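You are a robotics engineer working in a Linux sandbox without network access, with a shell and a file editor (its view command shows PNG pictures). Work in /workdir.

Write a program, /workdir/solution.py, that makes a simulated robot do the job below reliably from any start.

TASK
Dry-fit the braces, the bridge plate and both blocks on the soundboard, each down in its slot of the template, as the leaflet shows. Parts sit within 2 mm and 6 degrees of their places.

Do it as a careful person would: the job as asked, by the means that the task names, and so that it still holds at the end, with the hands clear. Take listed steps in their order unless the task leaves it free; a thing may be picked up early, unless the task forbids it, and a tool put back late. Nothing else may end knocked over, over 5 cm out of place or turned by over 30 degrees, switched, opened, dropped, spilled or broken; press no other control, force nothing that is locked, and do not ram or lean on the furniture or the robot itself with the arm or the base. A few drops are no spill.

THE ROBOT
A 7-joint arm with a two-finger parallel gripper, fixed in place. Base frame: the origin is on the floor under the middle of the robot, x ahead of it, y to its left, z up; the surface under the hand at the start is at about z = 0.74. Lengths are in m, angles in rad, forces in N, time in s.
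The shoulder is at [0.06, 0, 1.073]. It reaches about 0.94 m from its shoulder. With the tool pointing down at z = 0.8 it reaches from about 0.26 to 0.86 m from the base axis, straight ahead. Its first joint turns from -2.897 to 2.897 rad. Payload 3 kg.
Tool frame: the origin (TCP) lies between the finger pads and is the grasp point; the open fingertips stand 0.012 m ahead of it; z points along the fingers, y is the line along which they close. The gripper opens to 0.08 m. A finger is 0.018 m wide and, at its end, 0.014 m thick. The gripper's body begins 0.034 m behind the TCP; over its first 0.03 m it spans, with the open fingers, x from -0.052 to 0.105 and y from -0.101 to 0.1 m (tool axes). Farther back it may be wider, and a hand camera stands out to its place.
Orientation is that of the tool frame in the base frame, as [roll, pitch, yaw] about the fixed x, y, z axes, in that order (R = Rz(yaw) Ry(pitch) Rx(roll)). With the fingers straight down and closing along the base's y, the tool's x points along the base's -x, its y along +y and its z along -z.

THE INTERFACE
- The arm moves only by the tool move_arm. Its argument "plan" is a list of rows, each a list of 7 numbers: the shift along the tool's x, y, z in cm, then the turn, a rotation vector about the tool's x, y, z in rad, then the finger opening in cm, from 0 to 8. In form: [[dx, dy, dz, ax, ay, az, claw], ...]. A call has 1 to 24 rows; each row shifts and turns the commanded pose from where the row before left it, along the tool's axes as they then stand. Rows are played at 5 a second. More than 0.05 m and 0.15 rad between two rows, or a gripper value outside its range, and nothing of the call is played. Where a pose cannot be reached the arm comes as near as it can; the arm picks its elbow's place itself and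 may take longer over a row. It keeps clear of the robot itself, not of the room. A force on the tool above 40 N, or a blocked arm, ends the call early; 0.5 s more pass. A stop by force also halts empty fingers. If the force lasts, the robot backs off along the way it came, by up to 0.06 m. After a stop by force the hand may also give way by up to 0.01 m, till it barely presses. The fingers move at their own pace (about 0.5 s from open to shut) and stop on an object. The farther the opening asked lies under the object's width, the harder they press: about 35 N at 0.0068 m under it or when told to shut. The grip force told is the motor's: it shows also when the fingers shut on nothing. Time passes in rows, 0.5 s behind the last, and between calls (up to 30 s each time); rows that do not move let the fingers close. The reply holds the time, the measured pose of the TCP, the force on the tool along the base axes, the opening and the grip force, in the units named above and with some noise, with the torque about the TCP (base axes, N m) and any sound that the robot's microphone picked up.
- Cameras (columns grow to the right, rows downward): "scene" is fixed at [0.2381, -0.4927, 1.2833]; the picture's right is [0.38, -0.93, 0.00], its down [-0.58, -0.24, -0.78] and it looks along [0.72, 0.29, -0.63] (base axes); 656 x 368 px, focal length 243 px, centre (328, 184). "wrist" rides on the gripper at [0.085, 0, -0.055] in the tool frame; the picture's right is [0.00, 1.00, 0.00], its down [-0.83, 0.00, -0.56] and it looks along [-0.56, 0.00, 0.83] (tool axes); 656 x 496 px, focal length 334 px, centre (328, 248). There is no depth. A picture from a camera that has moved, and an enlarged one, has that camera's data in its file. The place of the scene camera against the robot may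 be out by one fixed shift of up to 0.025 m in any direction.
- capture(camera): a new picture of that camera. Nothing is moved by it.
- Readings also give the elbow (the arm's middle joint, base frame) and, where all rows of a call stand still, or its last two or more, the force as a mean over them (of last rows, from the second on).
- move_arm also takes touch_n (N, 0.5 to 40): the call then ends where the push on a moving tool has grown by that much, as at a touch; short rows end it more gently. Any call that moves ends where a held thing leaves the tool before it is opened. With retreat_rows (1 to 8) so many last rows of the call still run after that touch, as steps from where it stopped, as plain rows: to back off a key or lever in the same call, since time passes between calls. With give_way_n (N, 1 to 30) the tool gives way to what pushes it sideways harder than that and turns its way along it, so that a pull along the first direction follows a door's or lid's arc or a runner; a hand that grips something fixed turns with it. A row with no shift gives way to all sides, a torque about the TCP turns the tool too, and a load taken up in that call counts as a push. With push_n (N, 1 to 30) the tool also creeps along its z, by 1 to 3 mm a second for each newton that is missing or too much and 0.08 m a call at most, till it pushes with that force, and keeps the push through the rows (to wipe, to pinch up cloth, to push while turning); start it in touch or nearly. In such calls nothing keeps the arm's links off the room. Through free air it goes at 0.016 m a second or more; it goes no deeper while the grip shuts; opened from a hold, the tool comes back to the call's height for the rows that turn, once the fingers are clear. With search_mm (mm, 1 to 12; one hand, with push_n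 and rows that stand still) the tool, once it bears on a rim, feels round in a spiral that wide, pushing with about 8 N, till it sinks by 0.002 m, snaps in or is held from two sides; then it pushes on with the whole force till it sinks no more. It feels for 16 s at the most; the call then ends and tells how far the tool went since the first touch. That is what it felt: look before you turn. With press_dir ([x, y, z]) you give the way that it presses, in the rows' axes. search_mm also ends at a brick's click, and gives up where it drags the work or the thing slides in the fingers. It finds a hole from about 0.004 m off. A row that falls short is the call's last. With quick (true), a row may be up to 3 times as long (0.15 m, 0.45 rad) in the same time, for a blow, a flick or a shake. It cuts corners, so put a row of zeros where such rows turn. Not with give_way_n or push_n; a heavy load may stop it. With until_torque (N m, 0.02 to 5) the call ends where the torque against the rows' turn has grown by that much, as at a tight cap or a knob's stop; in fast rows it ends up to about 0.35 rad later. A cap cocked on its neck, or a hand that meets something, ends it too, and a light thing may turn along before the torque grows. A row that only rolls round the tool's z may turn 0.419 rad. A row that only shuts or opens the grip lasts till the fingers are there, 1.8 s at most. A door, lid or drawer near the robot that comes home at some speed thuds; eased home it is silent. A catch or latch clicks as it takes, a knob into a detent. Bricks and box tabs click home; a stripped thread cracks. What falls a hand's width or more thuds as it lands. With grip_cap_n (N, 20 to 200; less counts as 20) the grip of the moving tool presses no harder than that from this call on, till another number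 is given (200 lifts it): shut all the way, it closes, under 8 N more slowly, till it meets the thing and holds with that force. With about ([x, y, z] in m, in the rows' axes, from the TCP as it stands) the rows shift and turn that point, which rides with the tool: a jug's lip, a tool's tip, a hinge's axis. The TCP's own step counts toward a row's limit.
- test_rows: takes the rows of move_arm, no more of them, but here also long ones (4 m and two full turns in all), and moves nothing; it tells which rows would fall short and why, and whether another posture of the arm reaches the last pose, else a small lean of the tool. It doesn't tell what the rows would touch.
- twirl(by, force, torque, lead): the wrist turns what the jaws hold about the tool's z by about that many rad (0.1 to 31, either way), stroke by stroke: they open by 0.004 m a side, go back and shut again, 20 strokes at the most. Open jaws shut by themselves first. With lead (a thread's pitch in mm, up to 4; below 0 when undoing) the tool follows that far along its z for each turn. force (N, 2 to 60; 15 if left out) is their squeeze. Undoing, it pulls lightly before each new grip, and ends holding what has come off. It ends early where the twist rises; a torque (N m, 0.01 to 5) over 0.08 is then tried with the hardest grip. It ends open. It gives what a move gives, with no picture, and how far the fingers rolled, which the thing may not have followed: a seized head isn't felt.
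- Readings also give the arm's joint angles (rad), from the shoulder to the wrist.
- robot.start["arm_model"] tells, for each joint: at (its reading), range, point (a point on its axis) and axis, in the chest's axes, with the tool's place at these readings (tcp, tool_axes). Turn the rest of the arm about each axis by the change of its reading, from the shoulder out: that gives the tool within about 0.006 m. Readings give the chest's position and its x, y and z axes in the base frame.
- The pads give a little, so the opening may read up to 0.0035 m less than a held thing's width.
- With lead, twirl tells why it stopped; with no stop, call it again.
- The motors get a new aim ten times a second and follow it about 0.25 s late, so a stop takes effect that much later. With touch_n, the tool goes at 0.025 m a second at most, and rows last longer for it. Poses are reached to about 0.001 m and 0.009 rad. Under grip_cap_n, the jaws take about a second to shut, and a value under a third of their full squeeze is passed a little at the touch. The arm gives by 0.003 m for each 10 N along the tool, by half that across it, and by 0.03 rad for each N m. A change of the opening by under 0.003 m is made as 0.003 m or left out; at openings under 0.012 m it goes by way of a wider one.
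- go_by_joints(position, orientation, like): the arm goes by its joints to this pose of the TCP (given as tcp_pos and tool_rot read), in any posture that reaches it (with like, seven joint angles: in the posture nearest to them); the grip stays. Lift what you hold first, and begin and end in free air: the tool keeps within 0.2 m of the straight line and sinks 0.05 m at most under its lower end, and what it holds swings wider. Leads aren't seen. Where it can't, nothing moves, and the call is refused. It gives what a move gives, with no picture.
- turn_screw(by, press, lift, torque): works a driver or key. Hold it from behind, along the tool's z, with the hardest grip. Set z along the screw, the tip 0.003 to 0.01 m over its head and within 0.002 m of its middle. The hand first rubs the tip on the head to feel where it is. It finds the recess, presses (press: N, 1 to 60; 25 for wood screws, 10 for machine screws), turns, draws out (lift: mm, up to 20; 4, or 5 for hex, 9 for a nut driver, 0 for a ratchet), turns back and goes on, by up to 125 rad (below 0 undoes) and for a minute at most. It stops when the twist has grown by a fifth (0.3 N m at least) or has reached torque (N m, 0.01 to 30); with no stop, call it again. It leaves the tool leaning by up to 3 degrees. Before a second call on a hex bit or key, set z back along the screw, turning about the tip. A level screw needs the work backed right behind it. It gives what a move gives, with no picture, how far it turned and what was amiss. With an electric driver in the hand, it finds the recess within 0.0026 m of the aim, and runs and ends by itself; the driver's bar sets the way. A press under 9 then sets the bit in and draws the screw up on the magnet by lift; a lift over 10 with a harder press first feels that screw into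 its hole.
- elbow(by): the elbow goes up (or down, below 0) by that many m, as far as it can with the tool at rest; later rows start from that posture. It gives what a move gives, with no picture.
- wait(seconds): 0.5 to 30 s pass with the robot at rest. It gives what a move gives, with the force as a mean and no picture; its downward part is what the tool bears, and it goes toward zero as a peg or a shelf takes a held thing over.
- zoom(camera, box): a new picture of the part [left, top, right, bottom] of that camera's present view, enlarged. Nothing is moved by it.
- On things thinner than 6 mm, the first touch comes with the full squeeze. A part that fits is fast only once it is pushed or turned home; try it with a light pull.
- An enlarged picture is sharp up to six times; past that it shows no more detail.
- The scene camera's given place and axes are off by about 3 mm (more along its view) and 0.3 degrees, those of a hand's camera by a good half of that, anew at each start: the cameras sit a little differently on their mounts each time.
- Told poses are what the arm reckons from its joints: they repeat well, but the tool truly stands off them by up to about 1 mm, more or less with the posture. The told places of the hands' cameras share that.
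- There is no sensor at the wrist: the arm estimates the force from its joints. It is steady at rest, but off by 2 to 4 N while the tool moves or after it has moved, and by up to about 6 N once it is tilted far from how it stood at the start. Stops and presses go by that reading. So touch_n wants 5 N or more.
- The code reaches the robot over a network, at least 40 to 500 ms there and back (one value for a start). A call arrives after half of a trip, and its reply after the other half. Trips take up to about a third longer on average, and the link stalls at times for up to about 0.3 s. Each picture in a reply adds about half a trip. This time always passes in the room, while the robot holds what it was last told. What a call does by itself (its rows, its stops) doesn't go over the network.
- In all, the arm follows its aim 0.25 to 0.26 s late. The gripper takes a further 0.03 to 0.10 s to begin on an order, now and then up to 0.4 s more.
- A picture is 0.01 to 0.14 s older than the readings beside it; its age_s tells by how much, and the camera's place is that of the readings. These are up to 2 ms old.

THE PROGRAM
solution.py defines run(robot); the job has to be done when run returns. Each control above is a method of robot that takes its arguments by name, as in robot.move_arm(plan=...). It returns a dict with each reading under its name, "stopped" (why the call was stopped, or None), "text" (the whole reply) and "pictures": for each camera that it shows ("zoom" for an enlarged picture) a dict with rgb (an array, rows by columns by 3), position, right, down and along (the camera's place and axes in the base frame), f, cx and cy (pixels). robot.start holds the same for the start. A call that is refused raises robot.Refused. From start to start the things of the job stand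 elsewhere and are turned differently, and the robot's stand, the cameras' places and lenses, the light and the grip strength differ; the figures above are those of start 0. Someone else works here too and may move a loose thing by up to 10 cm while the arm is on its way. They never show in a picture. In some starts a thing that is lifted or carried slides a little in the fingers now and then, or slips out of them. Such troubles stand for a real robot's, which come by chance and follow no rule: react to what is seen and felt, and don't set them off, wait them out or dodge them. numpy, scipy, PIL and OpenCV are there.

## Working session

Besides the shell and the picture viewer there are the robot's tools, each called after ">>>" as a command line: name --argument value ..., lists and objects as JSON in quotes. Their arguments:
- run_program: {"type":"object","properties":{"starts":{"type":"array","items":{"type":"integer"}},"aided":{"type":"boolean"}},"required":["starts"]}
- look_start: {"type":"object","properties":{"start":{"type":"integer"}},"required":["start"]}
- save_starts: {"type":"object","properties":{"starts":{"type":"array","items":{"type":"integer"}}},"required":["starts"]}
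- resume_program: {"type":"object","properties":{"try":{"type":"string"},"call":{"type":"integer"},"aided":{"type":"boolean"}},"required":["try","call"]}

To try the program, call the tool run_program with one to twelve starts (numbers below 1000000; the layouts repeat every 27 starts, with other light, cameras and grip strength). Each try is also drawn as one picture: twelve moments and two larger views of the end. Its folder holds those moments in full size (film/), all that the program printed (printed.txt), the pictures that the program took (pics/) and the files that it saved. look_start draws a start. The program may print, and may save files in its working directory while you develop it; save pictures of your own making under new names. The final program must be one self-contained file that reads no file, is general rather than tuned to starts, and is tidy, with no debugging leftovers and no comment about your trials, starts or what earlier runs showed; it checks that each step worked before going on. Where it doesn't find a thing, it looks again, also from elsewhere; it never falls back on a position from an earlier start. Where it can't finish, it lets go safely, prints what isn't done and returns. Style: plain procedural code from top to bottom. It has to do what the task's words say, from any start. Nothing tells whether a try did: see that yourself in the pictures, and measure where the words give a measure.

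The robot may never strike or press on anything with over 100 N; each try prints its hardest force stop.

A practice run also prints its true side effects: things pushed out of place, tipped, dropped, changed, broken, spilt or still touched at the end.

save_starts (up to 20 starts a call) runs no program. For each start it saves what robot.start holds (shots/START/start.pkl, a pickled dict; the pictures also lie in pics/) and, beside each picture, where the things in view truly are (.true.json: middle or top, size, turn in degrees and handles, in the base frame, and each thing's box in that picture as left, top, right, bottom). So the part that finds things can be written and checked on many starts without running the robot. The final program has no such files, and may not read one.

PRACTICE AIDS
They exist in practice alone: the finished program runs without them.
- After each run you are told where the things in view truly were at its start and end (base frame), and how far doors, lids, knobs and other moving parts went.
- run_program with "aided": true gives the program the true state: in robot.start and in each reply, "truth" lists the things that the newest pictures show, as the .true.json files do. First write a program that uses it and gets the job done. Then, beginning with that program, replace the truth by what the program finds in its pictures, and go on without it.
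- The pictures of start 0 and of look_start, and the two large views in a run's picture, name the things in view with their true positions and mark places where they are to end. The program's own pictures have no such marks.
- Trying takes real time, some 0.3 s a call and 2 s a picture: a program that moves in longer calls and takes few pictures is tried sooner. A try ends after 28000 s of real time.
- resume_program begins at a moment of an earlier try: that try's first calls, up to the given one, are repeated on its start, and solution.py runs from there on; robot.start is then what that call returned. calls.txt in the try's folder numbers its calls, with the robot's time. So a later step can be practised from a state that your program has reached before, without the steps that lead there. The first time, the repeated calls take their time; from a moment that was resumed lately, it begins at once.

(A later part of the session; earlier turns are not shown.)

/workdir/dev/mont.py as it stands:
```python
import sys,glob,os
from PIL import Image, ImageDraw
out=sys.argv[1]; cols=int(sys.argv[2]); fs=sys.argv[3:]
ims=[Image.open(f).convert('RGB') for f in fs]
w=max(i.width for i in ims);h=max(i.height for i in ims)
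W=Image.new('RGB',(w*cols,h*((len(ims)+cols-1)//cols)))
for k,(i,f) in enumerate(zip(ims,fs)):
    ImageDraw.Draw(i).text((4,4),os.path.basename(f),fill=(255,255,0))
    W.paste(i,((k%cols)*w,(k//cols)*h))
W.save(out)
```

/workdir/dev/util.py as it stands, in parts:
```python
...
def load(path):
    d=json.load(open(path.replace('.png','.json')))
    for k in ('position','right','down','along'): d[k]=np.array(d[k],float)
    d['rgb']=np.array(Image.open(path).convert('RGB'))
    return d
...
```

```bash
cd /workdir; cat > src/a_const.py <<'E'
"""Dry-fit the braces, the bridge plate and the blocks of a guitar top in their template.

Everything is found with the wrist camera. Poses are 4x4 matrices in the base frame. The board's
frame lies on the soundboard at the crossing of the X brace, with y toward the tail. A part's frame
lies in the middle of its underside, with x along it. A "stance" is the hand's x, y, z, heading and
lean; at lean 0 the fingers point down, and the camera rides behind them and looks along the heading.
"""
from types import SimpleNamespace

import cv2
import numpy as np
from scipy.ndimage import gaussian_filter1d
from scipy.optimize import least_squares
from scipy.spatial.transform import Rotation

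MM = 0.001
DEG = np.pi / 180

# The parts: length, width and height in mm. The notches of the cross braces lie toward their +x.
SIZES = {
    "bridge plate": (152, 30, 3), "lower cross brace": (255, 8, 15), "upper cross brace": (255, 8, 15),
    "long tone bar": (165, 7, 13), "short tone bar": (120, 7, 13), "finger brace": (48, 7, 12),
    "transverse bar": (180, 11, 15), "cedar brace": (36, 10, 11),
    "neck block": (58, 30, 68), "tail block": (58, 18, 68),
}
PLATE_OUTLINE = [(76, 15), (-76, 15), (-76, 9.4), (-51.6, -15), (51.6, -15), (76, 9.4)]
RED_WOOD = ("cedar brace", "neck block", "tail block")
NOTCH_AT = 42.5 * MM
RISER = 13 * MM                 # the plate waits on a strip of this height

# The template's slots in the leaflet's order: part, x and y in mm, direction in degrees.
SLOTS = [
    ("bridge plate", 0, 77, 0),
    ("lower cross brace", -30.05, 30.05, -45), ("upper cross brace", 30.05, 30.05, -135),
    ("long tone bar", 5, 126, 13), ("short tone bar", -24, 154, 13),
    ("finger brace", 107.83, 61.87, -45), ("finger brace", 79.55, 33.59, -45), ("finger brace", 51.27, 5.3, -45),
    ("finger brace", -51.27, 5.3, 45), ("finger brace", -79.55, 33.59, 45), ("finger brace", -107.83, 61.87, 45),
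    ("transverse bar", 0, -122, 0),
    ("cedar brace", 52, -91, 90), ("cedar brace", -52, -91, 90),
    ("cedar brace", 57, -153, 0), ("cedar brace", -57, -153, 0),
    ("neck block", 0, -172, 0), ("tail block", 0, 207, 0),
]
TEMPLATE = 3 * MM               # thickness of the template
BOARD = 21 * MM                 # height of the soundboard's face over the bench
LINE_OUT = 1.68 * MM            # a dark line runs this far outside each part's place
BOARD_SPAN = [(-157, 157), (-210, 241), (-21, 3)]
BODY = [(25, -187), (63, -175), (83, -165), (98, -150), (104, -135), (106, -115), (103, -95), (96, -75),
        (89, -55), (88, -41), (91, -25), (101, -5), (116, 15), (129, 35), (137, 55), (142, 75), (143.5, 105),
        (139, 135), (131, 155), (117, 175), (94, 195), (72, 205), (45, 213), (0, 218)]
SOUNDHOLE = (0, -72, 35)

# The hand, in the tool frame.
TIP = 12 * MM
CAMERA_AT = np.array([85, 0, -55]) * MM
CAMERA_TILT = 0.597
E
cat > src/b_geom.py <<'E'


# ---------------------------------------------------------------- geometry

def frame(position=(0, 0, 0), turn=(0, 0, 0)):
    """The pose with this position and this rotation vector."""
    pose = np.eye(4)
    pose[:3, :3] = cv2.Rodrigues(np.array(turn, float))[0]
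    pose[:3, 3] = position
    return pose


def inverse(pose):
    return np.linalg.inv(pose)


def apply(pose, points):
    return np.asarray(points, float) @ pose[:3, :3].T + pose[:3, 3]


def heading(pose):
    return np.arctan2(pose[1, 0], pose[0, 0])


def wrap(angle):
    return (angle + np.pi) % (2 * np.pi) - np.pi


def tool_pose(stance):
    return frame(stance[:3], (0, 0, stance[3])) @ frame(turn=(0, np.pi - stance[4], 0))


def stance_of(pose):
    """The stance nearest to a tool pose, with the heading on the turn that the last joint can make."""
    middle = np.arctan2(pose[1, 3], pose[0, 3]) + 45 * DEG
    yaw = middle + wrap(np.arctan2(-pose[0, 1], pose[1, 1]) - middle)
    lean = np.arctan2(pose[:2, 2] @ [np.cos(yaw), np.sin(yaw)], -pose[2, 2])
    return np.r_[pose[:3, 3], yaw, lean]


def span_corners(span):
    return np.array([(x, y, z) for x in span[0] for y in span[1] for z in span[2]]) * MM


def footprint(kind):
    """The outline of a part's underside, counter-clockwise."""
    length, width, _ = SIZES[kind]
    if kind == "bridge plate":
        return np.array(PLATE_OUTLINE) * MM
    return np.array([(length, width), (-length, width), (-length, -width), (length, -width)]) * MM / 2


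def corners(kind):
    """The corners of a part. Braces have tapered ends and bevelled tops."""
    length, width, height = SIZES[kind]
    if kind == "bridge plate" or "block" in kind:
        return np.array([(x, y, z) for x, y in footprint(kind) for z in (0, height * MM)])
    side = width / 2
    return np.array([(end * x, flank * y, z) for end in (-1, 1) for flank in (-1, 1)
                     for x, top in ((length / 2, 4.4), (length / 2 - min(45, 0.255 * length), height))
                     for y, z in ((side, 0), (side, top - 1.5), (side - 1.2, top))]) * MM


def slot_pose(slot):
    """Where a slot's part belongs, in the board's frame."""
    return frame((slot[1] * MM, slot[2] * MM, 0), (0, 0, slot[3] * DEG))


def template_lines():
    """Points on the template's dark lines, and the lines' directions, in the board's frame."""
    outlines = [apply(slot_pose(s), np.pad(footprint(s[0]), ((0, 0), (0, 1))))[:, :2] for s in SLOTS]
    points, directions = [], []
    for outline in outlines:
        others = [(o / MM).astype(np.float32) for o in outlines if o is not outline]
        for a, b in zip(outline, np.roll(outline, -1, 0)):
            length = np.linalg.norm(b - a)
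            along = (b - a) / length
            for s in np.linspace(MM, length - MM, max(3, int(length / (3 * MM)))):
                p = a + s * along + LINE_OUT * np.array([along[1], -along[0]])
                if all(cv2.pointPolygonTest(o, tuple(p / MM), True) < -4 for o in others):
                    points.append((*p, TEMPLATE))
                    directions.append((*along, 0))
    return np.array(points), np.array(directions)


LINE_POINTS, LINE_DIRECTIONS = template_lines()
E
cat > src/c_pic.py <<'E'


# ---------------------------------------------------------------- pictures

def develop(job, shot):
    """A wrist picture with its corrected camera, its colours and the pixels that the fingers leave free."""
    told = frame(shot["position"])
    left, _, right = np.linalg.svd(np.column_stack([shot["right"], shot["down"], shot["along"]]))
    told[:3, :3] = left @ right
    rgb = shot["rgb"].astype(np.float32) * job.white
    pic = SimpleNamespace(told=told, camera=told @ job.mount, f=shot["f"], centre=np.array([shot["cx"], shot["cy"]]),
                          rgb=rgb, chroma=(rgb[..., 0] - rgb[..., 2]) / (rgb.sum(2) + 20), tool=job.tool)
    half = job.opening / MM / 2
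    fingers = [apply(job.tool, np.array([(x, side * (half + y), z) for x, y, z in piece]) * MM)
               for side in (-1, 1) for piece in FINGER_SHAPE]
    pic.free = ~cover(pic, fingers, 3)
    return pic


def snap(job):
    return develop(job, job.robot.capture(camera="wrist")["pictures"]["wrist"])


def project(pic, points):
    local = apply(inverse(pic.camera), points)
    return local[..., :2] / np.maximum(local[..., 2:], 5 * MM) * pic.f + pic.centre


def cast(pic, points, height):
    """Where the camera's rays through these points meet a level plane."""
    eye = pic.camera[:3, 3]
    rays = points - eye
    return eye + rays * (height - eye[2]) / np.minimum(rays[..., 2:], -MM)


def sample(image, pixels):
    """The image's values at these pixel places; 0 outside of it."""
    at = np.clip(pixels, -9, 9999).astype(np.float32).reshape(len(pixels), -1, 2) - 0.5
    values = cv2.remap(image.astype(np.float32, copy=False), at, None, cv2.INTER_LINEAR)
    return values.reshape(pixels.shape[:-1] + image.shape[2:])


def paint(mask, outlines, grow=0):
    """Fill the convex hull of each set of pixel places, grown by some pixels."""
    for outline in outlines:
        hull = cv2.convexHull(np.round((np.clip(outline, -3000, 3000) - 0.5) * 8).astype(np.int32))
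        cv2.fillConvexPoly(mask, hull, 1, shift=3)
        if grow:
            cv2.polylines(mask, [hull], True, 1, 2 * grow, shift=3)
    return mask


def cover(pic, bodies, grow=0):
    """The pixels that convex bodies hide."""
    return paint(np.zeros(pic.chroma.shape, np.uint8), [project(pic, b) for b in bodies], grow) > 0


def from_above(pic, image, corner, cells, cell):
    """The image as it lies on a level plane: columns along x and rows along y from a corner."""
    x, y = np.meshgrid(np.arange(cells[0]) + 0.5, np.arange(cells[1]) + 0.5)
    return sample(image, project(pic, corner + cell * np.dstack([x, y, 0 * x])))


def search_across(pic, image, points, directions, reach, order):
    """Look across model lines for the strongest fall (order 1) or dark line (order 2) of an image.

    Gives the search directions, the offsets in pixels, and the values before, at and behind each find.
    """
    pixels = project(pic, points)
    tangent = project(pic, points + MM * directions) - pixels
    normals = tangent[:, ::-1] * (1, -1) / (np.linalg.norm(tangent, axis=1, keepdims=True) + 1e-9)
    span = np.clip(reach * pic.f / np.linalg.norm(points - pic.camera[:3, 3], axis=1), 2, 60)[:, None]
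    steps = np.arange(-span.max() - 5, span.max() + 5, 0.25)
    profile = sample(image, pixels[:, None] + steps[:, None] * normals[:, None])
    response = gaussian_filter1d(profile, 4.5, axis=1, order=order) * (-1) ** order
    best = np.argmax(np.where(abs(steps) <= span, response * (1 - 0.4 * (steps / span) ** 2), -np.inf), 1)
    rows = np.arange(len(best))
    low, peak, high = (response[rows, best + k] for k in (-1, 0, 1))
    between = np.clip((low - high) / (2 * np.minimum(low - 2 * peak + high, -1e-9)), -1, 1)
    return normals, steps[best] + 0.25 * between, [profile[rows, best + k] for k in (-12, 0, 12)]


def fit_pose(pic, pose, spread, reaches, measure):
    """Move a pose till a model's lines lie on what measure(pose, reach) finds in the picture.

    spread tells how far it may be off in each of its own six freedoms. Gives the pose and the
    remaining miss, in pixels, of each model point in view (infinite where nothing was found).
    """
    change, miss = np.zeros(6), np.zeros(0)
    for reach in reaches:
        now = pose @ frame(change[:3], change[3:])
        points, normals, offsets, found = measure(now, reach)
        if found.sum() < 4:
            return now, np.full(len(points), np.inf)
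        pixels = project(pic, apply(now, points))
        slopes = np.column_stack([((project(pic, apply(now @ frame(e[:3], e[3:]), points)) - pixels) * normals).sum(1)
                                  for e in np.eye(6) * 1e-5]) / 1e-5
        step = np.zeros(6)
        for scale in np.geomspace(max(2, reach * 1500), max(0.5, reach * 300), 5):
            weights = found / (1 + ((offsets - slopes @ step) / scale) ** 2)
            step = np.linalg.solve(slopes.T * weights @ slopes + np.diag(np.power(spread, -2.0)),
                                   slopes.T * weights @ offsets - change / np.square(spread))
        change += step
        miss = np.where(found, abs(offsets - slopes @ step), np.inf)
    return pose @ frame(change[:3], change[3:]), miss
E
python3 - <<'E'
import re
s=open('/workdir/src/a_const.py').read()
s+='''FINGER_SHAPE = [        # convex pieces, in mm, with y from the pad's face
    [(x, y, z) for x in (-9.6, 9.6) for y, z in ((0.5, 11), (11, 12), (0.5, -4), (15, -7))],
    [(x, y, z) for x, y, z in [(11, 7, -4), (11, 15, -4), (13, 10, -34), (13, 28, -22), (13, 28, -34)]
     for x in (-x, x)],
]
'''
open('/workdir/src/a_const.py','w').write(s)
E
cat > src/d_board.py <<'E'


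# ---------------------------------------------------------------- finding the template

def match_soundboard(pic, around, radius, turns, cell):
    """Find the pale guitar outline near a point. Gives the board's pose and how well it matches."""
    count = int(2 * (radius + 0.26) / cell)
    corner = around - (count * cell / 2, count * cell / 2, 0)
    seen = from_above(pic, pic.free, corner, (count, count), cell) > 0.99
    light = np.log(from_above(pic, pic.rgb[..., 1], corner, (count, count), cell) + 10)
    light = (light - light[seen].mean()) * seen if seen.any() else 0 * light
    seen, size = seen.astype(np.float32), int(0.52 / cell)
    outline = np.array([(x, y, 0) for x, y in BODY] + [(-x, y, 0) for x, y in BODY[::-1]]) * MM
    best = (-1, None)
    for turn in turns:
        turned = frame((size / 2 * cell, size / 2 * cell, 0), (0, 0, turn))
        body = np.zeros((size, size), np.float32)
        cv2.fillPoly(body, [np.int32((apply(turned, outline)[:, :2] / cell - 0.5) * 8)], 1, shift=3)
        rim = cv2.dilate(body, np.ones((int(0.02 / cell) | 1,) * 2))
        hole = np.int32((apply(turned, np.r_[SOUNDHOLE[:2], 0] * MM)[:2] / cell - 0.5) * 8)
        cv2.circle(body, tuple(map(int, hole)), int(SOUNDHOLE[2] * MM / cell * 8), 0, -1, shift=3)
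        n, n_body, total, total_body, squares = (
            cv2.matchTemplate(image, kernel, cv2.TM_CCORR)
            for image, kernel in ((seen, rim), (seen, body), (light, rim), (light, body), (light ** 2, rim)))
        n = np.maximum(n, 1)
        variances = (squares - total ** 2 / n) * (n_body - n_body ** 2 / n)
        score = (total_body - total * n_body / n) / np.sqrt(np.maximum(variances, 1)) * (n > 0.45 * rim.sum())
        _, value, _, at = cv2.minMaxLoc(score)
        if value > best[0]:
            best = (value, frame(corner + cell * np.array([*at, 0])) @ turned)
    return best[::-1]


def fit_template(pic, board, hidden, spread, reaches):
    """Fit the template's dark lines. Gives the board's pose and how many line points agree with it."""
    light = np.log(pic.rgb[..., 0] + 10)
    pixels = project(pic, apply(board, LINE_POINTS))
    view = sample(pic.free & ~hidden, pixels[:, None] + [(-6, -6), (6, 6), (0, 0)]).min(1) > 0.99
    points, directions = LINE_POINTS[view], LINE_DIRECTIONS[view]
    if len(points) < 20:
        return board, 0

    def measure(pose, reach):
        normals, offsets, (before, line, behind) = search_across(
            pic, light, apply(pose, points), directions @ pose[:3, :3].T, reach, 2)
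        return points, normals, offsets, np.minimum(before, behind) - line > 0.04

    pose, miss = fit_pose(pic, board, spread, reaches, measure)
    return pose, int((miss < 0.7).sum())
E
cat > dev/build.py <<'E'
import glob,sys
src=''.join(open(f).read() for f in sorted(glob.glob('/workdir/src/[a-y]_*.py')))
open('/workdir/dev/sol.py','w').write(src)
if len(sys.argv)>1:
    extra=''.join(open(f).read() for f in sys.argv[1:] if f!='-')
    open('/workdir/solution.py','w').write(src+extra)
print(len(src.splitlines()),'lines')
E
cat > dev/t_board.py <<'E'
from sol import *
import pickle,time
from PIL import Image
np.set_printoptions(precision=1,suppress=True,linewidth=200)
ims=[]
for s in range(27):
    d=pickle.load(open(f'../shots/{s}/start.pkl','rb'))
    tool=frame(d['tcp_pos'],Rotation.from_euler('xyz',d['tool_rot']).as_rotvec())
    job=SimpleNamespace(white=np.float32([1,1,1]),mount=np.eye(4),tool=tool,opening=d['opening'])
    pic=develop(job,d['pictures']['wrist']); t=time.time()
    b,sc=match_soundboard(pic,np.array([0.6,0,0.761]),0.3,np.arange(-180,180,6)*DEG,6*MM); t1=time.time()-t
    b2,sc2=match_soundboard(pic,b[:3,3],0.02,heading(b)+np.arange(-5,5.1,1)*DEG,2*MM); t2=time.time()-t
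    b3,n=fit_template(pic,b2,~pic.free,[5*MM]*3+[0.005,0.005,0.02],[3*MM,2*MM,MM,MM])
    print(s,b[:2,3]*1000,round(heading(b)/DEG),round(sc,2),b2[:2,3]*1000,round(heading(b2)/DEG),round(sc2,2),b3[:3,3]*1000,round(heading(b3)/DEG,2),n,round(t1,2),round(t2,2),round(time.time()-t,2))
    im=pic.rgb.astype(np.uint8).copy(); im[~pic.free,1]//=2; im[~pic.free,2]=200
    if s in(0,7): ims.append(im)
Image.fromarray(np.hstack(ims)).save('../pics/m.png')
E
python3 dev/build.py; cd dev; python3 t_board.py
```

```text
300 lines
0 [666. -84.] 0 0.81 [664. -84.] 0 0.84 [664.4 -84.3 761. ] 0.15 1061 0.27 0.59 0.62
1 [672.  18.] 0 0.75 [668.  16.] 0 0.8 [665.2  17.3 764.2] 0.2 956 0.19 0.38 0.4
2 [666.  18.] 0 0.83 [664.  16.] 0 0.89 [666.2  13.3 758.2] -0.08 873 0.17 0.34 0.36
3 [660. -84.] 0 0.7 [662. -86.] 0 0.79 [663.6 -85.5 758.7] -0.14 1086 0.16 0.31 0.34
4 [666. -84.] 0 0.81 [664. -82.] 0 0.89 [665.8 -81.8 758.2] 0.23 1034 0.17 0.44 0.48
5 [660. -90.] 0 0.76 [662. -88.] 0 0.83 [664.5 -87.6 759. ] -0.22 812 0.25 0.5 0.54
6 [666. -84.] 0 0.83 [666. -84.] 1 0.88 [664.6 -87.  761.6] -0.17 517 0.25 0.5 0.53
7 [666. -84.] 0 0.78 [666. -84.] 0 0.8 [665.6 -82.7 761.7] 0.17 943 0.25 0.51 0.55
8 [666. -84.] 0 0.69 [664. -86.] 0 0.8 [667.7 -86.  757. ] -0.03 1038 0.25 0.53 0.58
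9 [666. -84.] 0 0.83 [664. -86.] 0 0.89 [666.2 -84.7 757.9] 0.04 904 0.26 0.53 0.58
10 [666. -84.] 0 0.82 [664. -82.] 0 0.89 [664.1 -84.8 759.8] -0.02 800 0.25 0.52 0.56
11 [666. -84.] 0 0.79 [664. -84.] 0 0.85 [663.3 -82.6 760.9] 0.05 1036 0.25 0.5 0.53
12 [660. -84.] 0 0.82 [662. -82.] 0 0.91 [665.3 -86.2 757.2] -0.04 839 0.19 0.39 0.42
13 [666. -84.] 0 0.81 [664. -84.] 1 0.9 [664.7 -87.6 758.9] 0.22 887 0.19 0.39 0.41
14 [666. -84.] 0 0.81 [666. -86.] 0 0.84 [665.4 -86.1 761.3] -0.15 980 0.18 0.38 0.41
15 [666. -84.] 0 0.85 [666. -82.] 1 0.87 [666.3 -84.5 759.4] 0.13 966 0.19 0.37 0.39
16 [666. -84.] 0 0.87 [664. -84.] 0 0.89 [664.2 -84.4 759.7] 0.01 951 0.17 0.34 0.37
17 [666. -84.] 0 0.76 [668. -88.] 0 0.83 [667.9 -87.2 759.7] 0.1 1058 0.17 0.33 0.36
18 [660. -84.] 0 0.78 [662. -80.] 1 0.85 [662.8 -84.9 758.9] -0.17 692 0.15 0.3 0.33
19 [666. -84.] 0 0.87 [666. -84.] -1 0.89 [667.2 -84.1 758.5] 0.06 753 0.18 0.41 0.45
20 [666. -84.] 0 0.85 [666. -86.] 1 0.85 [665.8 -86.5 761.3] -0.03 656 0.19 0.39 0.42
21 [666.  12.] 0 0.86 [666.  12.] 0 0.88 [665.7  13.2 761.1] -0.02 1024 0.21 0.41 0.44
22 [666. -84.] 0 0.88 [664. -82.] 0 0.92 [666.3 -85.7 757.8] -0.13 820 0.2 0.4 0.45
23 [666. -84.] 0 0.73 [662. -84.] 0 0.82 [664.4 -83.9 758.5] 0.06 1091 0.27 0.55 0.6
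24 [666. -84.] 0 0.81 [664. -82.] -1 0.88 [667.5 -85.5 757.3] -0.25 841 0.26 0.53 0.58
25 [660. -84.] 0 0.85 [662. -82.] 0 0.9 [663.9 -83.8 758.2] -0.24 1046 0.26 0.54 0.59
26 [666. -90.] 0 0.84 [662. -88.] 0 0.89 [666.  -86.  757.7] 0.02 609 0.27 0.55 0.59
```

View /workdir/pics/m.png

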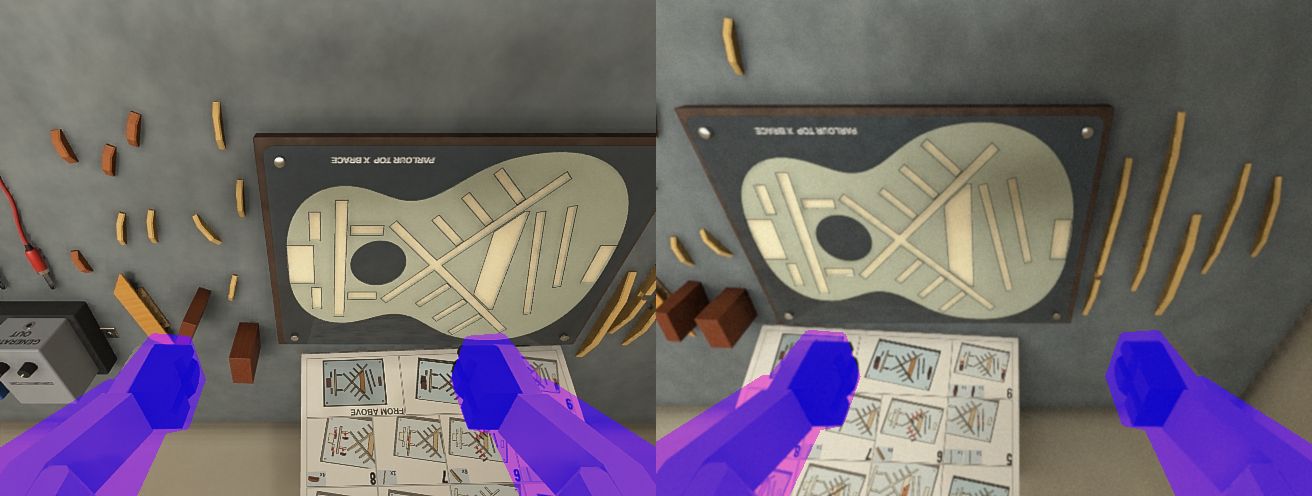

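```bash
cd /workdir; cat >> src/a_const.py <<'E'
HAND_SPANS = [          # boxes in mm: body, camera, its bracket, connector, flange, wrist
    [(-22, 22), (-102, 102), (-60, -33)], [(-32, 32), (-104, 104), (-105, -52)],
    [(75, 117), (-22, 22), (-100, -51)], [(0, 100), (-22, 22), (-110, -66)],
    [(-55, 0), (-20, 20), (-88, -47)], [(-46, 46), (-46, 46), (-260, -100)],
]
WRIST_BACK, WRIST_ASIDE, ARM_REACH = 0.207, 0.088, 0.709
TWIST_RANGE = (-110 * DEG, 200 * DEG)

# What the hand keeps out of, in the board's frame, in mm: the wall beyond the tail, the back wall,
# the pedal board with its pedals, and the leaflet, which leans back from behind the board.
FURNITURE = [
    [(-700, 500), (620, 700), (-21, 900)], [(420, 500), (-1200, 700), (-21, 900)],
    [(85, 230), (-1200, -495), (-21, 0)], [(100, 215), (-1200, -510), (-21, 82)],
]
LEAFLET_FOOT, LEAFLET_LEAN, LEAFLET_SPAN = 178 * MM, 28 * DEG, [(0, 60), (-290, 370), (0, 310)]
E
cat > src/e_move.py <<'E'


# ---------------------------------------------------------------- room for the hand

def box(pose, span):
    """A box as its middle's pose and its half sizes."""
    span = np.array(span) * MM
    return pose @ frame(span.mean(1)), (span[:, 1] - span[:, 0]) / 2


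def part_box(kind, pose):
    length, width, height = SIZES[kind]
    return box(pose, [(-length / 2, length / 2), (-width / 2, width / 2), (0, height)])


def hand_boxes(opening):
    half = opening / MM / 2
    fingers = [[(-x, x), sorted((side * (half + inner), side * (half + outer))), heights] for side in (-1, 1)
               for x, inner, outer, heights in ((9.5, 0, 14, (-7, 12)), (12, 4, 27, (-34, -7)))]
    return [box(np.eye(4), span) for span in fingers + HAND_SPANS]


def fixed_boxes(job):
    leaflet = job.board @ frame((LEAFLET_FOOT, 0, -BOARD), (0, LEAFLET_LEAN, 0))
    bench = [(-900, 500), (-1200, 700), (-90, -BOARD / MM)]
    return [box(job.board, span) for span in [bench, BOARD_SPAN] + FURNITURE] + [box(leaflet, LEAFLET_SPAN)]


def gaps(tools, riders, obstacles):
    """The gap between each obstacle and the boxes that ride on the tool, for each tool pose."""
    mine = (np.array(tools)[:, None] @ np.array([b[0] for b in riders]))[:, :, None]
    relative = inverse(np.array([b[0] for b in obstacles])) @ mine
    turn, shift = relative[..., :3, :3], relative[..., :3, 3]
    own, other = np.array([b[1] for b in riders])[:, None], np.array([b[1] for b in obstacles])
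    base, columns = np.eye(3), np.moveaxis(turn, -1, 0)
    widest = np.full(shift.shape[:-1], -np.inf)
    for axis in [*base, *columns, *(np.cross(b, c) for b in base for c in columns)]:
        axis = np.broadcast_to(axis, shift.shape)
        norm = np.linalg.norm(axis, axis=-1)
        room = (abs((axis * shift).sum(-1)) - (abs(axis) * other).sum(-1)
                - (abs(np.einsum("...i,...ij->...j", axis, turn)) * own).sum(-1))
        widest = np.maximum(widest, np.where(norm > 0.05, room / np.maximum(norm, 0.05), -np.inf))
    return widest.min(1)


def in_reach(job, stance):
    x, y, z = apply(inverse(tool_pose(stance)), job.shoulder)
    facing = stance[3] - np.arctan2(stance[1], stance[0] - job.shoulder[0])
    twist = facing + wrap(np.arctan2(y, x) - facing)
    return (np.hypot(np.hypot(x, y) - WRIST_ASIDE, z + WRIST_BACK) < ARM_REACH
            and np.hypot(*stance[:2]) > 0.32 and TWIST_RANGE[0] < twist < TWIST_RANGE[1])


# ---------------------------------------------------------------- moving

def note(job, reply):
    job.tool = frame(reply["tcp_pos"], Rotation.from_euler("xyz", reply["tool_rot"]).as_rotvec())
    job.opening = reply["opening"]


def between(start, waypoints, step, turn_step):
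    """Stances along straight lines through the waypoints."""
    stances = []
    for goal in waypoints:
        count = max(1, np.linalg.norm(goal[:3] - start[:3]) / step, np.linalg.norm(goal[3:] - start[3:]) / turn_step)
        stances.extend(np.linspace(start, goal, int(np.ceil(count - 1e-6)) + 1)[1:])
        start = goal
    return stances


def move(job, waypoints, step=35 * MM, **options):
    """Move through the waypoints. Tells whether the hand got to the end without a stop."""
    stances = between(job.stance, waypoints, step, 0.13)
    for first in range(0, len(stances), 24):
        poses = [job.aim] + [tool_pose(s) for s in stances[first:first + 24]]
        shifts = [inverse(a) @ b for a, b in zip(poses, poses[1:])]
        rows = [[*map(float, s[:3, 3] * 100), *map(float, Rotation.from_matrix(s[:3, :3]).as_rotvec()), job.claw * 100]
                for s in shifts]
        reply = job.robot.move_arm(plan=rows, **options)
        note(job, reply)
        lag = inverse(poses[-1]) @ job.tool
        turn = Rotation.from_matrix(lag[:3, :3]).as_rotvec()
        if reply["stopped"] or np.linalg.norm(lag[:3, 3]) > 6 * MM or np.linalg.norm(turn) > 0.05:
            job.aim, job.stance = job.tool, stance_of(job.tool)
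            return False
        # The rows are relative, so the aim is kept from drifting away from the readings.
        job.aim, job.stance = poses[-1] @ frame(0.2 * lag[:3, 3], 0.2 * turn), stances[first:first + 24][-1]
    return True


def raised(stance, by):
    return stance + (0, 0, by, 0, 0)


def set_claw(job, opening):
    job.claw = float(opening)
    move(job, [job.stance])


def travel(job, goal):
    """Go up, across and down to a stance, by the lowest way that is clear for the hand and what it holds."""
    riders = hand_boxes(max(job.opening, job.claw))
    if job.held:
        riders.append(part_box(job.held.kind, job.grip))
    obstacles = fixed_boxes(job) + [part_box(p.kind, p.pose) for p in job.parts if p is not job.held]
    start, best = job.stance, (-np.inf, None)
    for rise in (0, 15, 30, 50, 80, 120, 170):
        for inward in (0, 0.1, 0.2):
            ends = np.array([start, goal])
            ends[:, 2] = max(start[2], goal[2]) + rise * MM
            way = [ends[0], ends.mean(0) - (inward, 0, 0, 0, 0), ends[1]]
            stances = [ends[0]] + between(ends[0], way[1:], 20 * MM, 0.1)
            room = gaps([tool_pose(s) for s in stances], riders, obstacles).min()
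            best = max(best, (room - (not all(in_reach(job, s) for s in stances[1:])), way), key=lambda b: b[0])
            if best[0] > 10 * MM:
                return move(job, best[1] + [goal])
    return best[0] > 0 and move(job, best[1] + [goal])


def view_stance(point, distance, yaw, tilt):
    """The stance from which the camera looks at a point, along a heading and tilted up from straight down."""
    stance = np.r_[0, 0, 0, yaw, tilt - CAMERA_TILT]
    along = np.array([np.sin(tilt) * np.cos(yaw), np.sin(tilt) * np.sin(yaw), -np.cos(tilt)])
    stance[:3] = point - distance * along - apply(tool_pose(stance), CAMERA_AT)
    return stance_of(tool_pose(stance))


def look_at(job, point, distance, yaw, tilt):
    """A picture of a point, taken from as near to the wanted view as the arm reaches."""
    job.claw = 0.08
    for turn, extra in [(t, e) for t in (0, 0.5, -0.5, 1, -1, 2, -2) for e in (0, 0.2, 0.4)]:
        stance = view_stance(point, distance, yaw + turn, tilt + extra)
        if in_reach(job, stance) and travel(job, stance):
            break
    return snap(job)
E
cat > src/f_cal.py <<'E'


# ---------------------------------------------------------------- getting ready

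def find_board(job):
    """Find the template: in the first picture, or else from high above other places."""
    pic = develop(job, job.robot.start["pictures"]["wrist"])
    for y in (0, -0.25, 0.25, None):
        board, score = match_soundboard(pic, np.array([0.6, 0, 0.74 + BOARD]), 0.35, np.arange(60) * 6 * DEG, 6 * MM)
        board, score = match_soundboard(pic, board[:3, 3], 0.02, heading(board) + np.arange(-5, 6) * DEG, 2 * MM)
        board, count = fit_template(pic, board, ~pic.free, [5 * MM] * 3 + [0.005, 0.005, 0.02], [3 * MM, 2 * MM, MM, MM])
        if score > 0.6 and count > 300:
            job.board = frame(board[:3, 3], (0, 0, heading(board)))
            return True
        if y is not None:
            move(job, [view_stance(np.array([0.6, y, 0.74]), 0.4, 0, 0.4)])
            pic = snap(job)
    return False


def calibrate(job):
    """Feel the template's height, then find the camera's mounting error and the light's colour."""
    spot = np.r_[apply(job.board, (0, 35 * MM, TEMPLATE + TIP)), heading(job.board), 0]
    job.claw = 0
    if not (travel(job, raised(spot, 30 * MM)) and move(job, [raised(spot, 10 * MM)], 5 * MM, touch_n=6)):
        return False
    if move(job, [raised(spot, -12 * MM)], MM, touch_n=5):
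        return False
    note(job, job.robot.wait(seconds=0.5))
    job.board[2, 3] = job.tool[2, 3] - TIP - TEMPLATE
    move(job, [raised(job.stance, 40 * MM)])

    views, bench = [], []
    around = np.array([(x, y, -BOARD) for x in np.arange(-0.35, 0.15, 0.01) for y in np.arange(-0.5, 0.5, 0.01)
                       if x < -0.19 or abs(y) > 0.28])
    for yaw in (90, 0, -90):
        pic = look_at(job, job.board[:3, 3], 0.2, heading(job.board) + yaw * DEG, CAMERA_TILT)
        board, count = fit_template(pic, job.board, ~pic.free, [5 * MM] * 3 + [0.01] * 3, [4 * MM, 3 * MM, 2 * MM, MM, MM])
        if count > 300:
            views.append((pic.told, inverse(pic.camera) @ board))
        pixels = project(pic, apply(job.board, around))
        bench.extend(sample(pic.rgb, pixels)[sample(pic.free, pixels) > 0.99])
    if len(views) < 2:
        return False
    marks = np.array([(x, y, 0) for x in (-0.06, 0.06) for y in (-0.06, 0.06)])

    def misfit(x):
        places = apply(job.board @ frame((*x[6:8], 0), (0, 0, x[8])), marks)
        errors = [apply(told @ frame(x[:3], x[3:6]) @ seen, marks) - places for told, seen in views]
        return np.r_[np.ravel(errors) / (0.5 * MM), x[:3] / (3 * MM), x[3:6] / 0.004]

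    x = least_squares(misfit, np.zeros(9)).x
    job.mount, job.board = frame(x[:3], x[3:6]), job.board @ frame((*x[6:8], 0), (0, 0, x[8]))
    job.white = np.float32(1 / np.median(bench / (np.mean(bench, 1, keepdims=True) + 1e-3), 0))
    return True


def new_job(robot):
    job = SimpleNamespace(robot=robot, mount=np.eye(4), white=np.ones(3, np.float32), parts=[], held=None, grip=None,
                          board=None, claw=0.08)
    note(job, robot.start)
    job.aim, job.stance = job.tool, stance_of(job.tool)
    job.shoulder = np.add(robot.start["chest position"], robot.start["arm_model"]["point"][1])
    return job
E
cat > dev/x_collect.py <<'E'


import pickle
def run(robot):
    np.set_printoptions(precision=2,suppress=True,linewidth=200)
    job=new_job(robot); out=[]
    print(find_board(job),calibrate(job),job.board[:3,3]*1000,heading(job.board)/DEG,job.mount[:3,3]*1000,Rotation.from_matrix(job.mount[:3,:3]).as_rotvec()*1000,job.white)
    cap=robot.capture
    def rec(x,y,d,yaw,tilt):
        pic=look_at(job,apply(job.board,(x,y,-BOARD)),d,yaw*DEG,tilt*DEG)
        out.append(dict(shot=dict(rgb=np.round(pic.rgb/job.white).astype(np.uint8),position=pic.told[:3,3],right=pic.told[:3,0],down=pic.told[:3,1],along=pic.told[:3,2],f=pic.f,cx=pic.centre[0],cy=pic.centre[1]),tool=job.tool,opening=job.opening))
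    rec(0,-0.37,0.34,-90,20)
    rec(0.13,-0.35,0.25,-20,25)
    rec(-0.1,-0.35,0.25,0,10)
    rec(0,0.42,0.34,90,25)
    rec(0.0,0.33,0.22,90,40)
    pickle.dump(dict(views=out,board=job.board,mount=job.mount,white=job.white),open('survey.pkl','wb'))
E
python3 dev/build.py dev/x_collect.py
```

```text
514 lines
```

>>> run_program --starts '[9]' --aided true

```text
start 9: the program ran to its end; ended at 49 s after 22 calls; force stops 0; side effects: none; picture: runs/011_start9/film.png
truly, at the start (base frame, m): lower cross brace middle [0.577, 0.233, 0.748], turned -3.0 degrees; upper cross brace middle [0.689, 0.181, 0.747], turned 0.0 degrees; transverse bar middle [0.713, 0.267, 0.747], turned 1.0 degrees; long tone bar middle [0.788, 0.342, 0.746], turned -2.0 degrees; finger brace middle [0.443, -0.239, 0.746], turned 36.0 degrees; finger brace middle [0.619, -0.343, 0.746], turned -28.0 degrees; finger brace middle [0.58, -0.4, 0.746], turned 3.0 degrees; finger brace middle [0.7, -0.379, 0.746], turned 23.0 degrees; finger brace middle [0.521, -0.447, 0.746], turned 3.0 degrees; finger brace middle [0.624, -0.431, 0.746], turned -5.0 degrees; cedar brace middle [0.443, -0.387, 0.745], turned -22.0 degrees; cedar brace middle [0.628, -0.461, 0.745], turned 12.0 degrees; cedar brace middle [0.498, -0.486, 0.745], turned -3.0 degrees; cedar brace middle [0.704, -0.552, 0.745], turned 33.0 degrees; neck block middle [0.777, -0.344, 0.774], turned -106.0 degrees; tail block middle [0.78, -0.408, 0.774], turned -88.0 degrees
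truly, at the end (base frame, m): lower cross brace middle [0.577, 0.233, 0.748], turned -3.0 degrees; upper cross brace middle [0.689, 0.181, 0.747], turned 0.0 degrees; transverse bar middle [0.713, 0.267, 0.747], turned 1.0 degrees; long tone bar middle [0.788, 0.342, 0.746], turned -2.0 degrees; short tone bar middle [0.591, 0.387, 0.746], turned 29.0 degrees; finger brace middle [0.443, -0.239, 0.746], turned 36.0 degrees; finger brace middle [0.619, -0.343, 0.746], turned -28.0 degrees; finger brace middle [0.58, -0.4, 0.746], turned 3.0 degrees; finger brace middle [0.7, -0.379, 0.746], turned 23.0 degrees; finger brace middle [0.521, -0.447, 0.746], turned 3.0 degrees; finger brace middle [0.624, -0.431, 0.746], turned -5.0 degrees; cedar brace middle [0.443, -0.387, 0.745], turned -22.0 degrees; cedar brace middle [0.628, -0.461, 0.745], turned 12.0 degrees; neck block middle [0.777, -0.344, 0.774], turned -106.0 degrees; tail block middle [0.78, -0.408, 0.774], turned -88.0 degrees; bridge plate middle [0.768, -0.462, 0.755], turned -97.0 degrees
True True [665.33 -84.59 760.8 ] 0.044706162414446506 [ 0.19  1.05 -3.17] [-0.37 -0.02 -0.03] [0.94 1.   1.06]
```

```bash
cd /workdir; cat runs/011_start9/calls.txt | cut -c1-120 | head -40; python3 dev/mont.py pics/m.png 3 $(ls runs/011_start9/pics/*_wrist.png)
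```

```text
1 5.4 s move_arm
2 7.0 s move_arm
3 9.9 s move_arm
4 11.2 s wait
5 12.5 s move_arm
6 16.8 s move_arm
7 17.1 s capture
8 21.4 s move_arm
9 21.7 s capture
10 26.0 s move_arm
11 26.4 s capture
12 30.7 s move_arm
13 31.1 s capture
14 35.0 s move_arm
15 35.4 s capture
16 38.1 s move_arm
17 38.4 s capture
18 44.2 s move_arm
19 45.5 s move_arm
20 45.8 s capture
21 48.8 s move_arm
22 49.1 s capture
```

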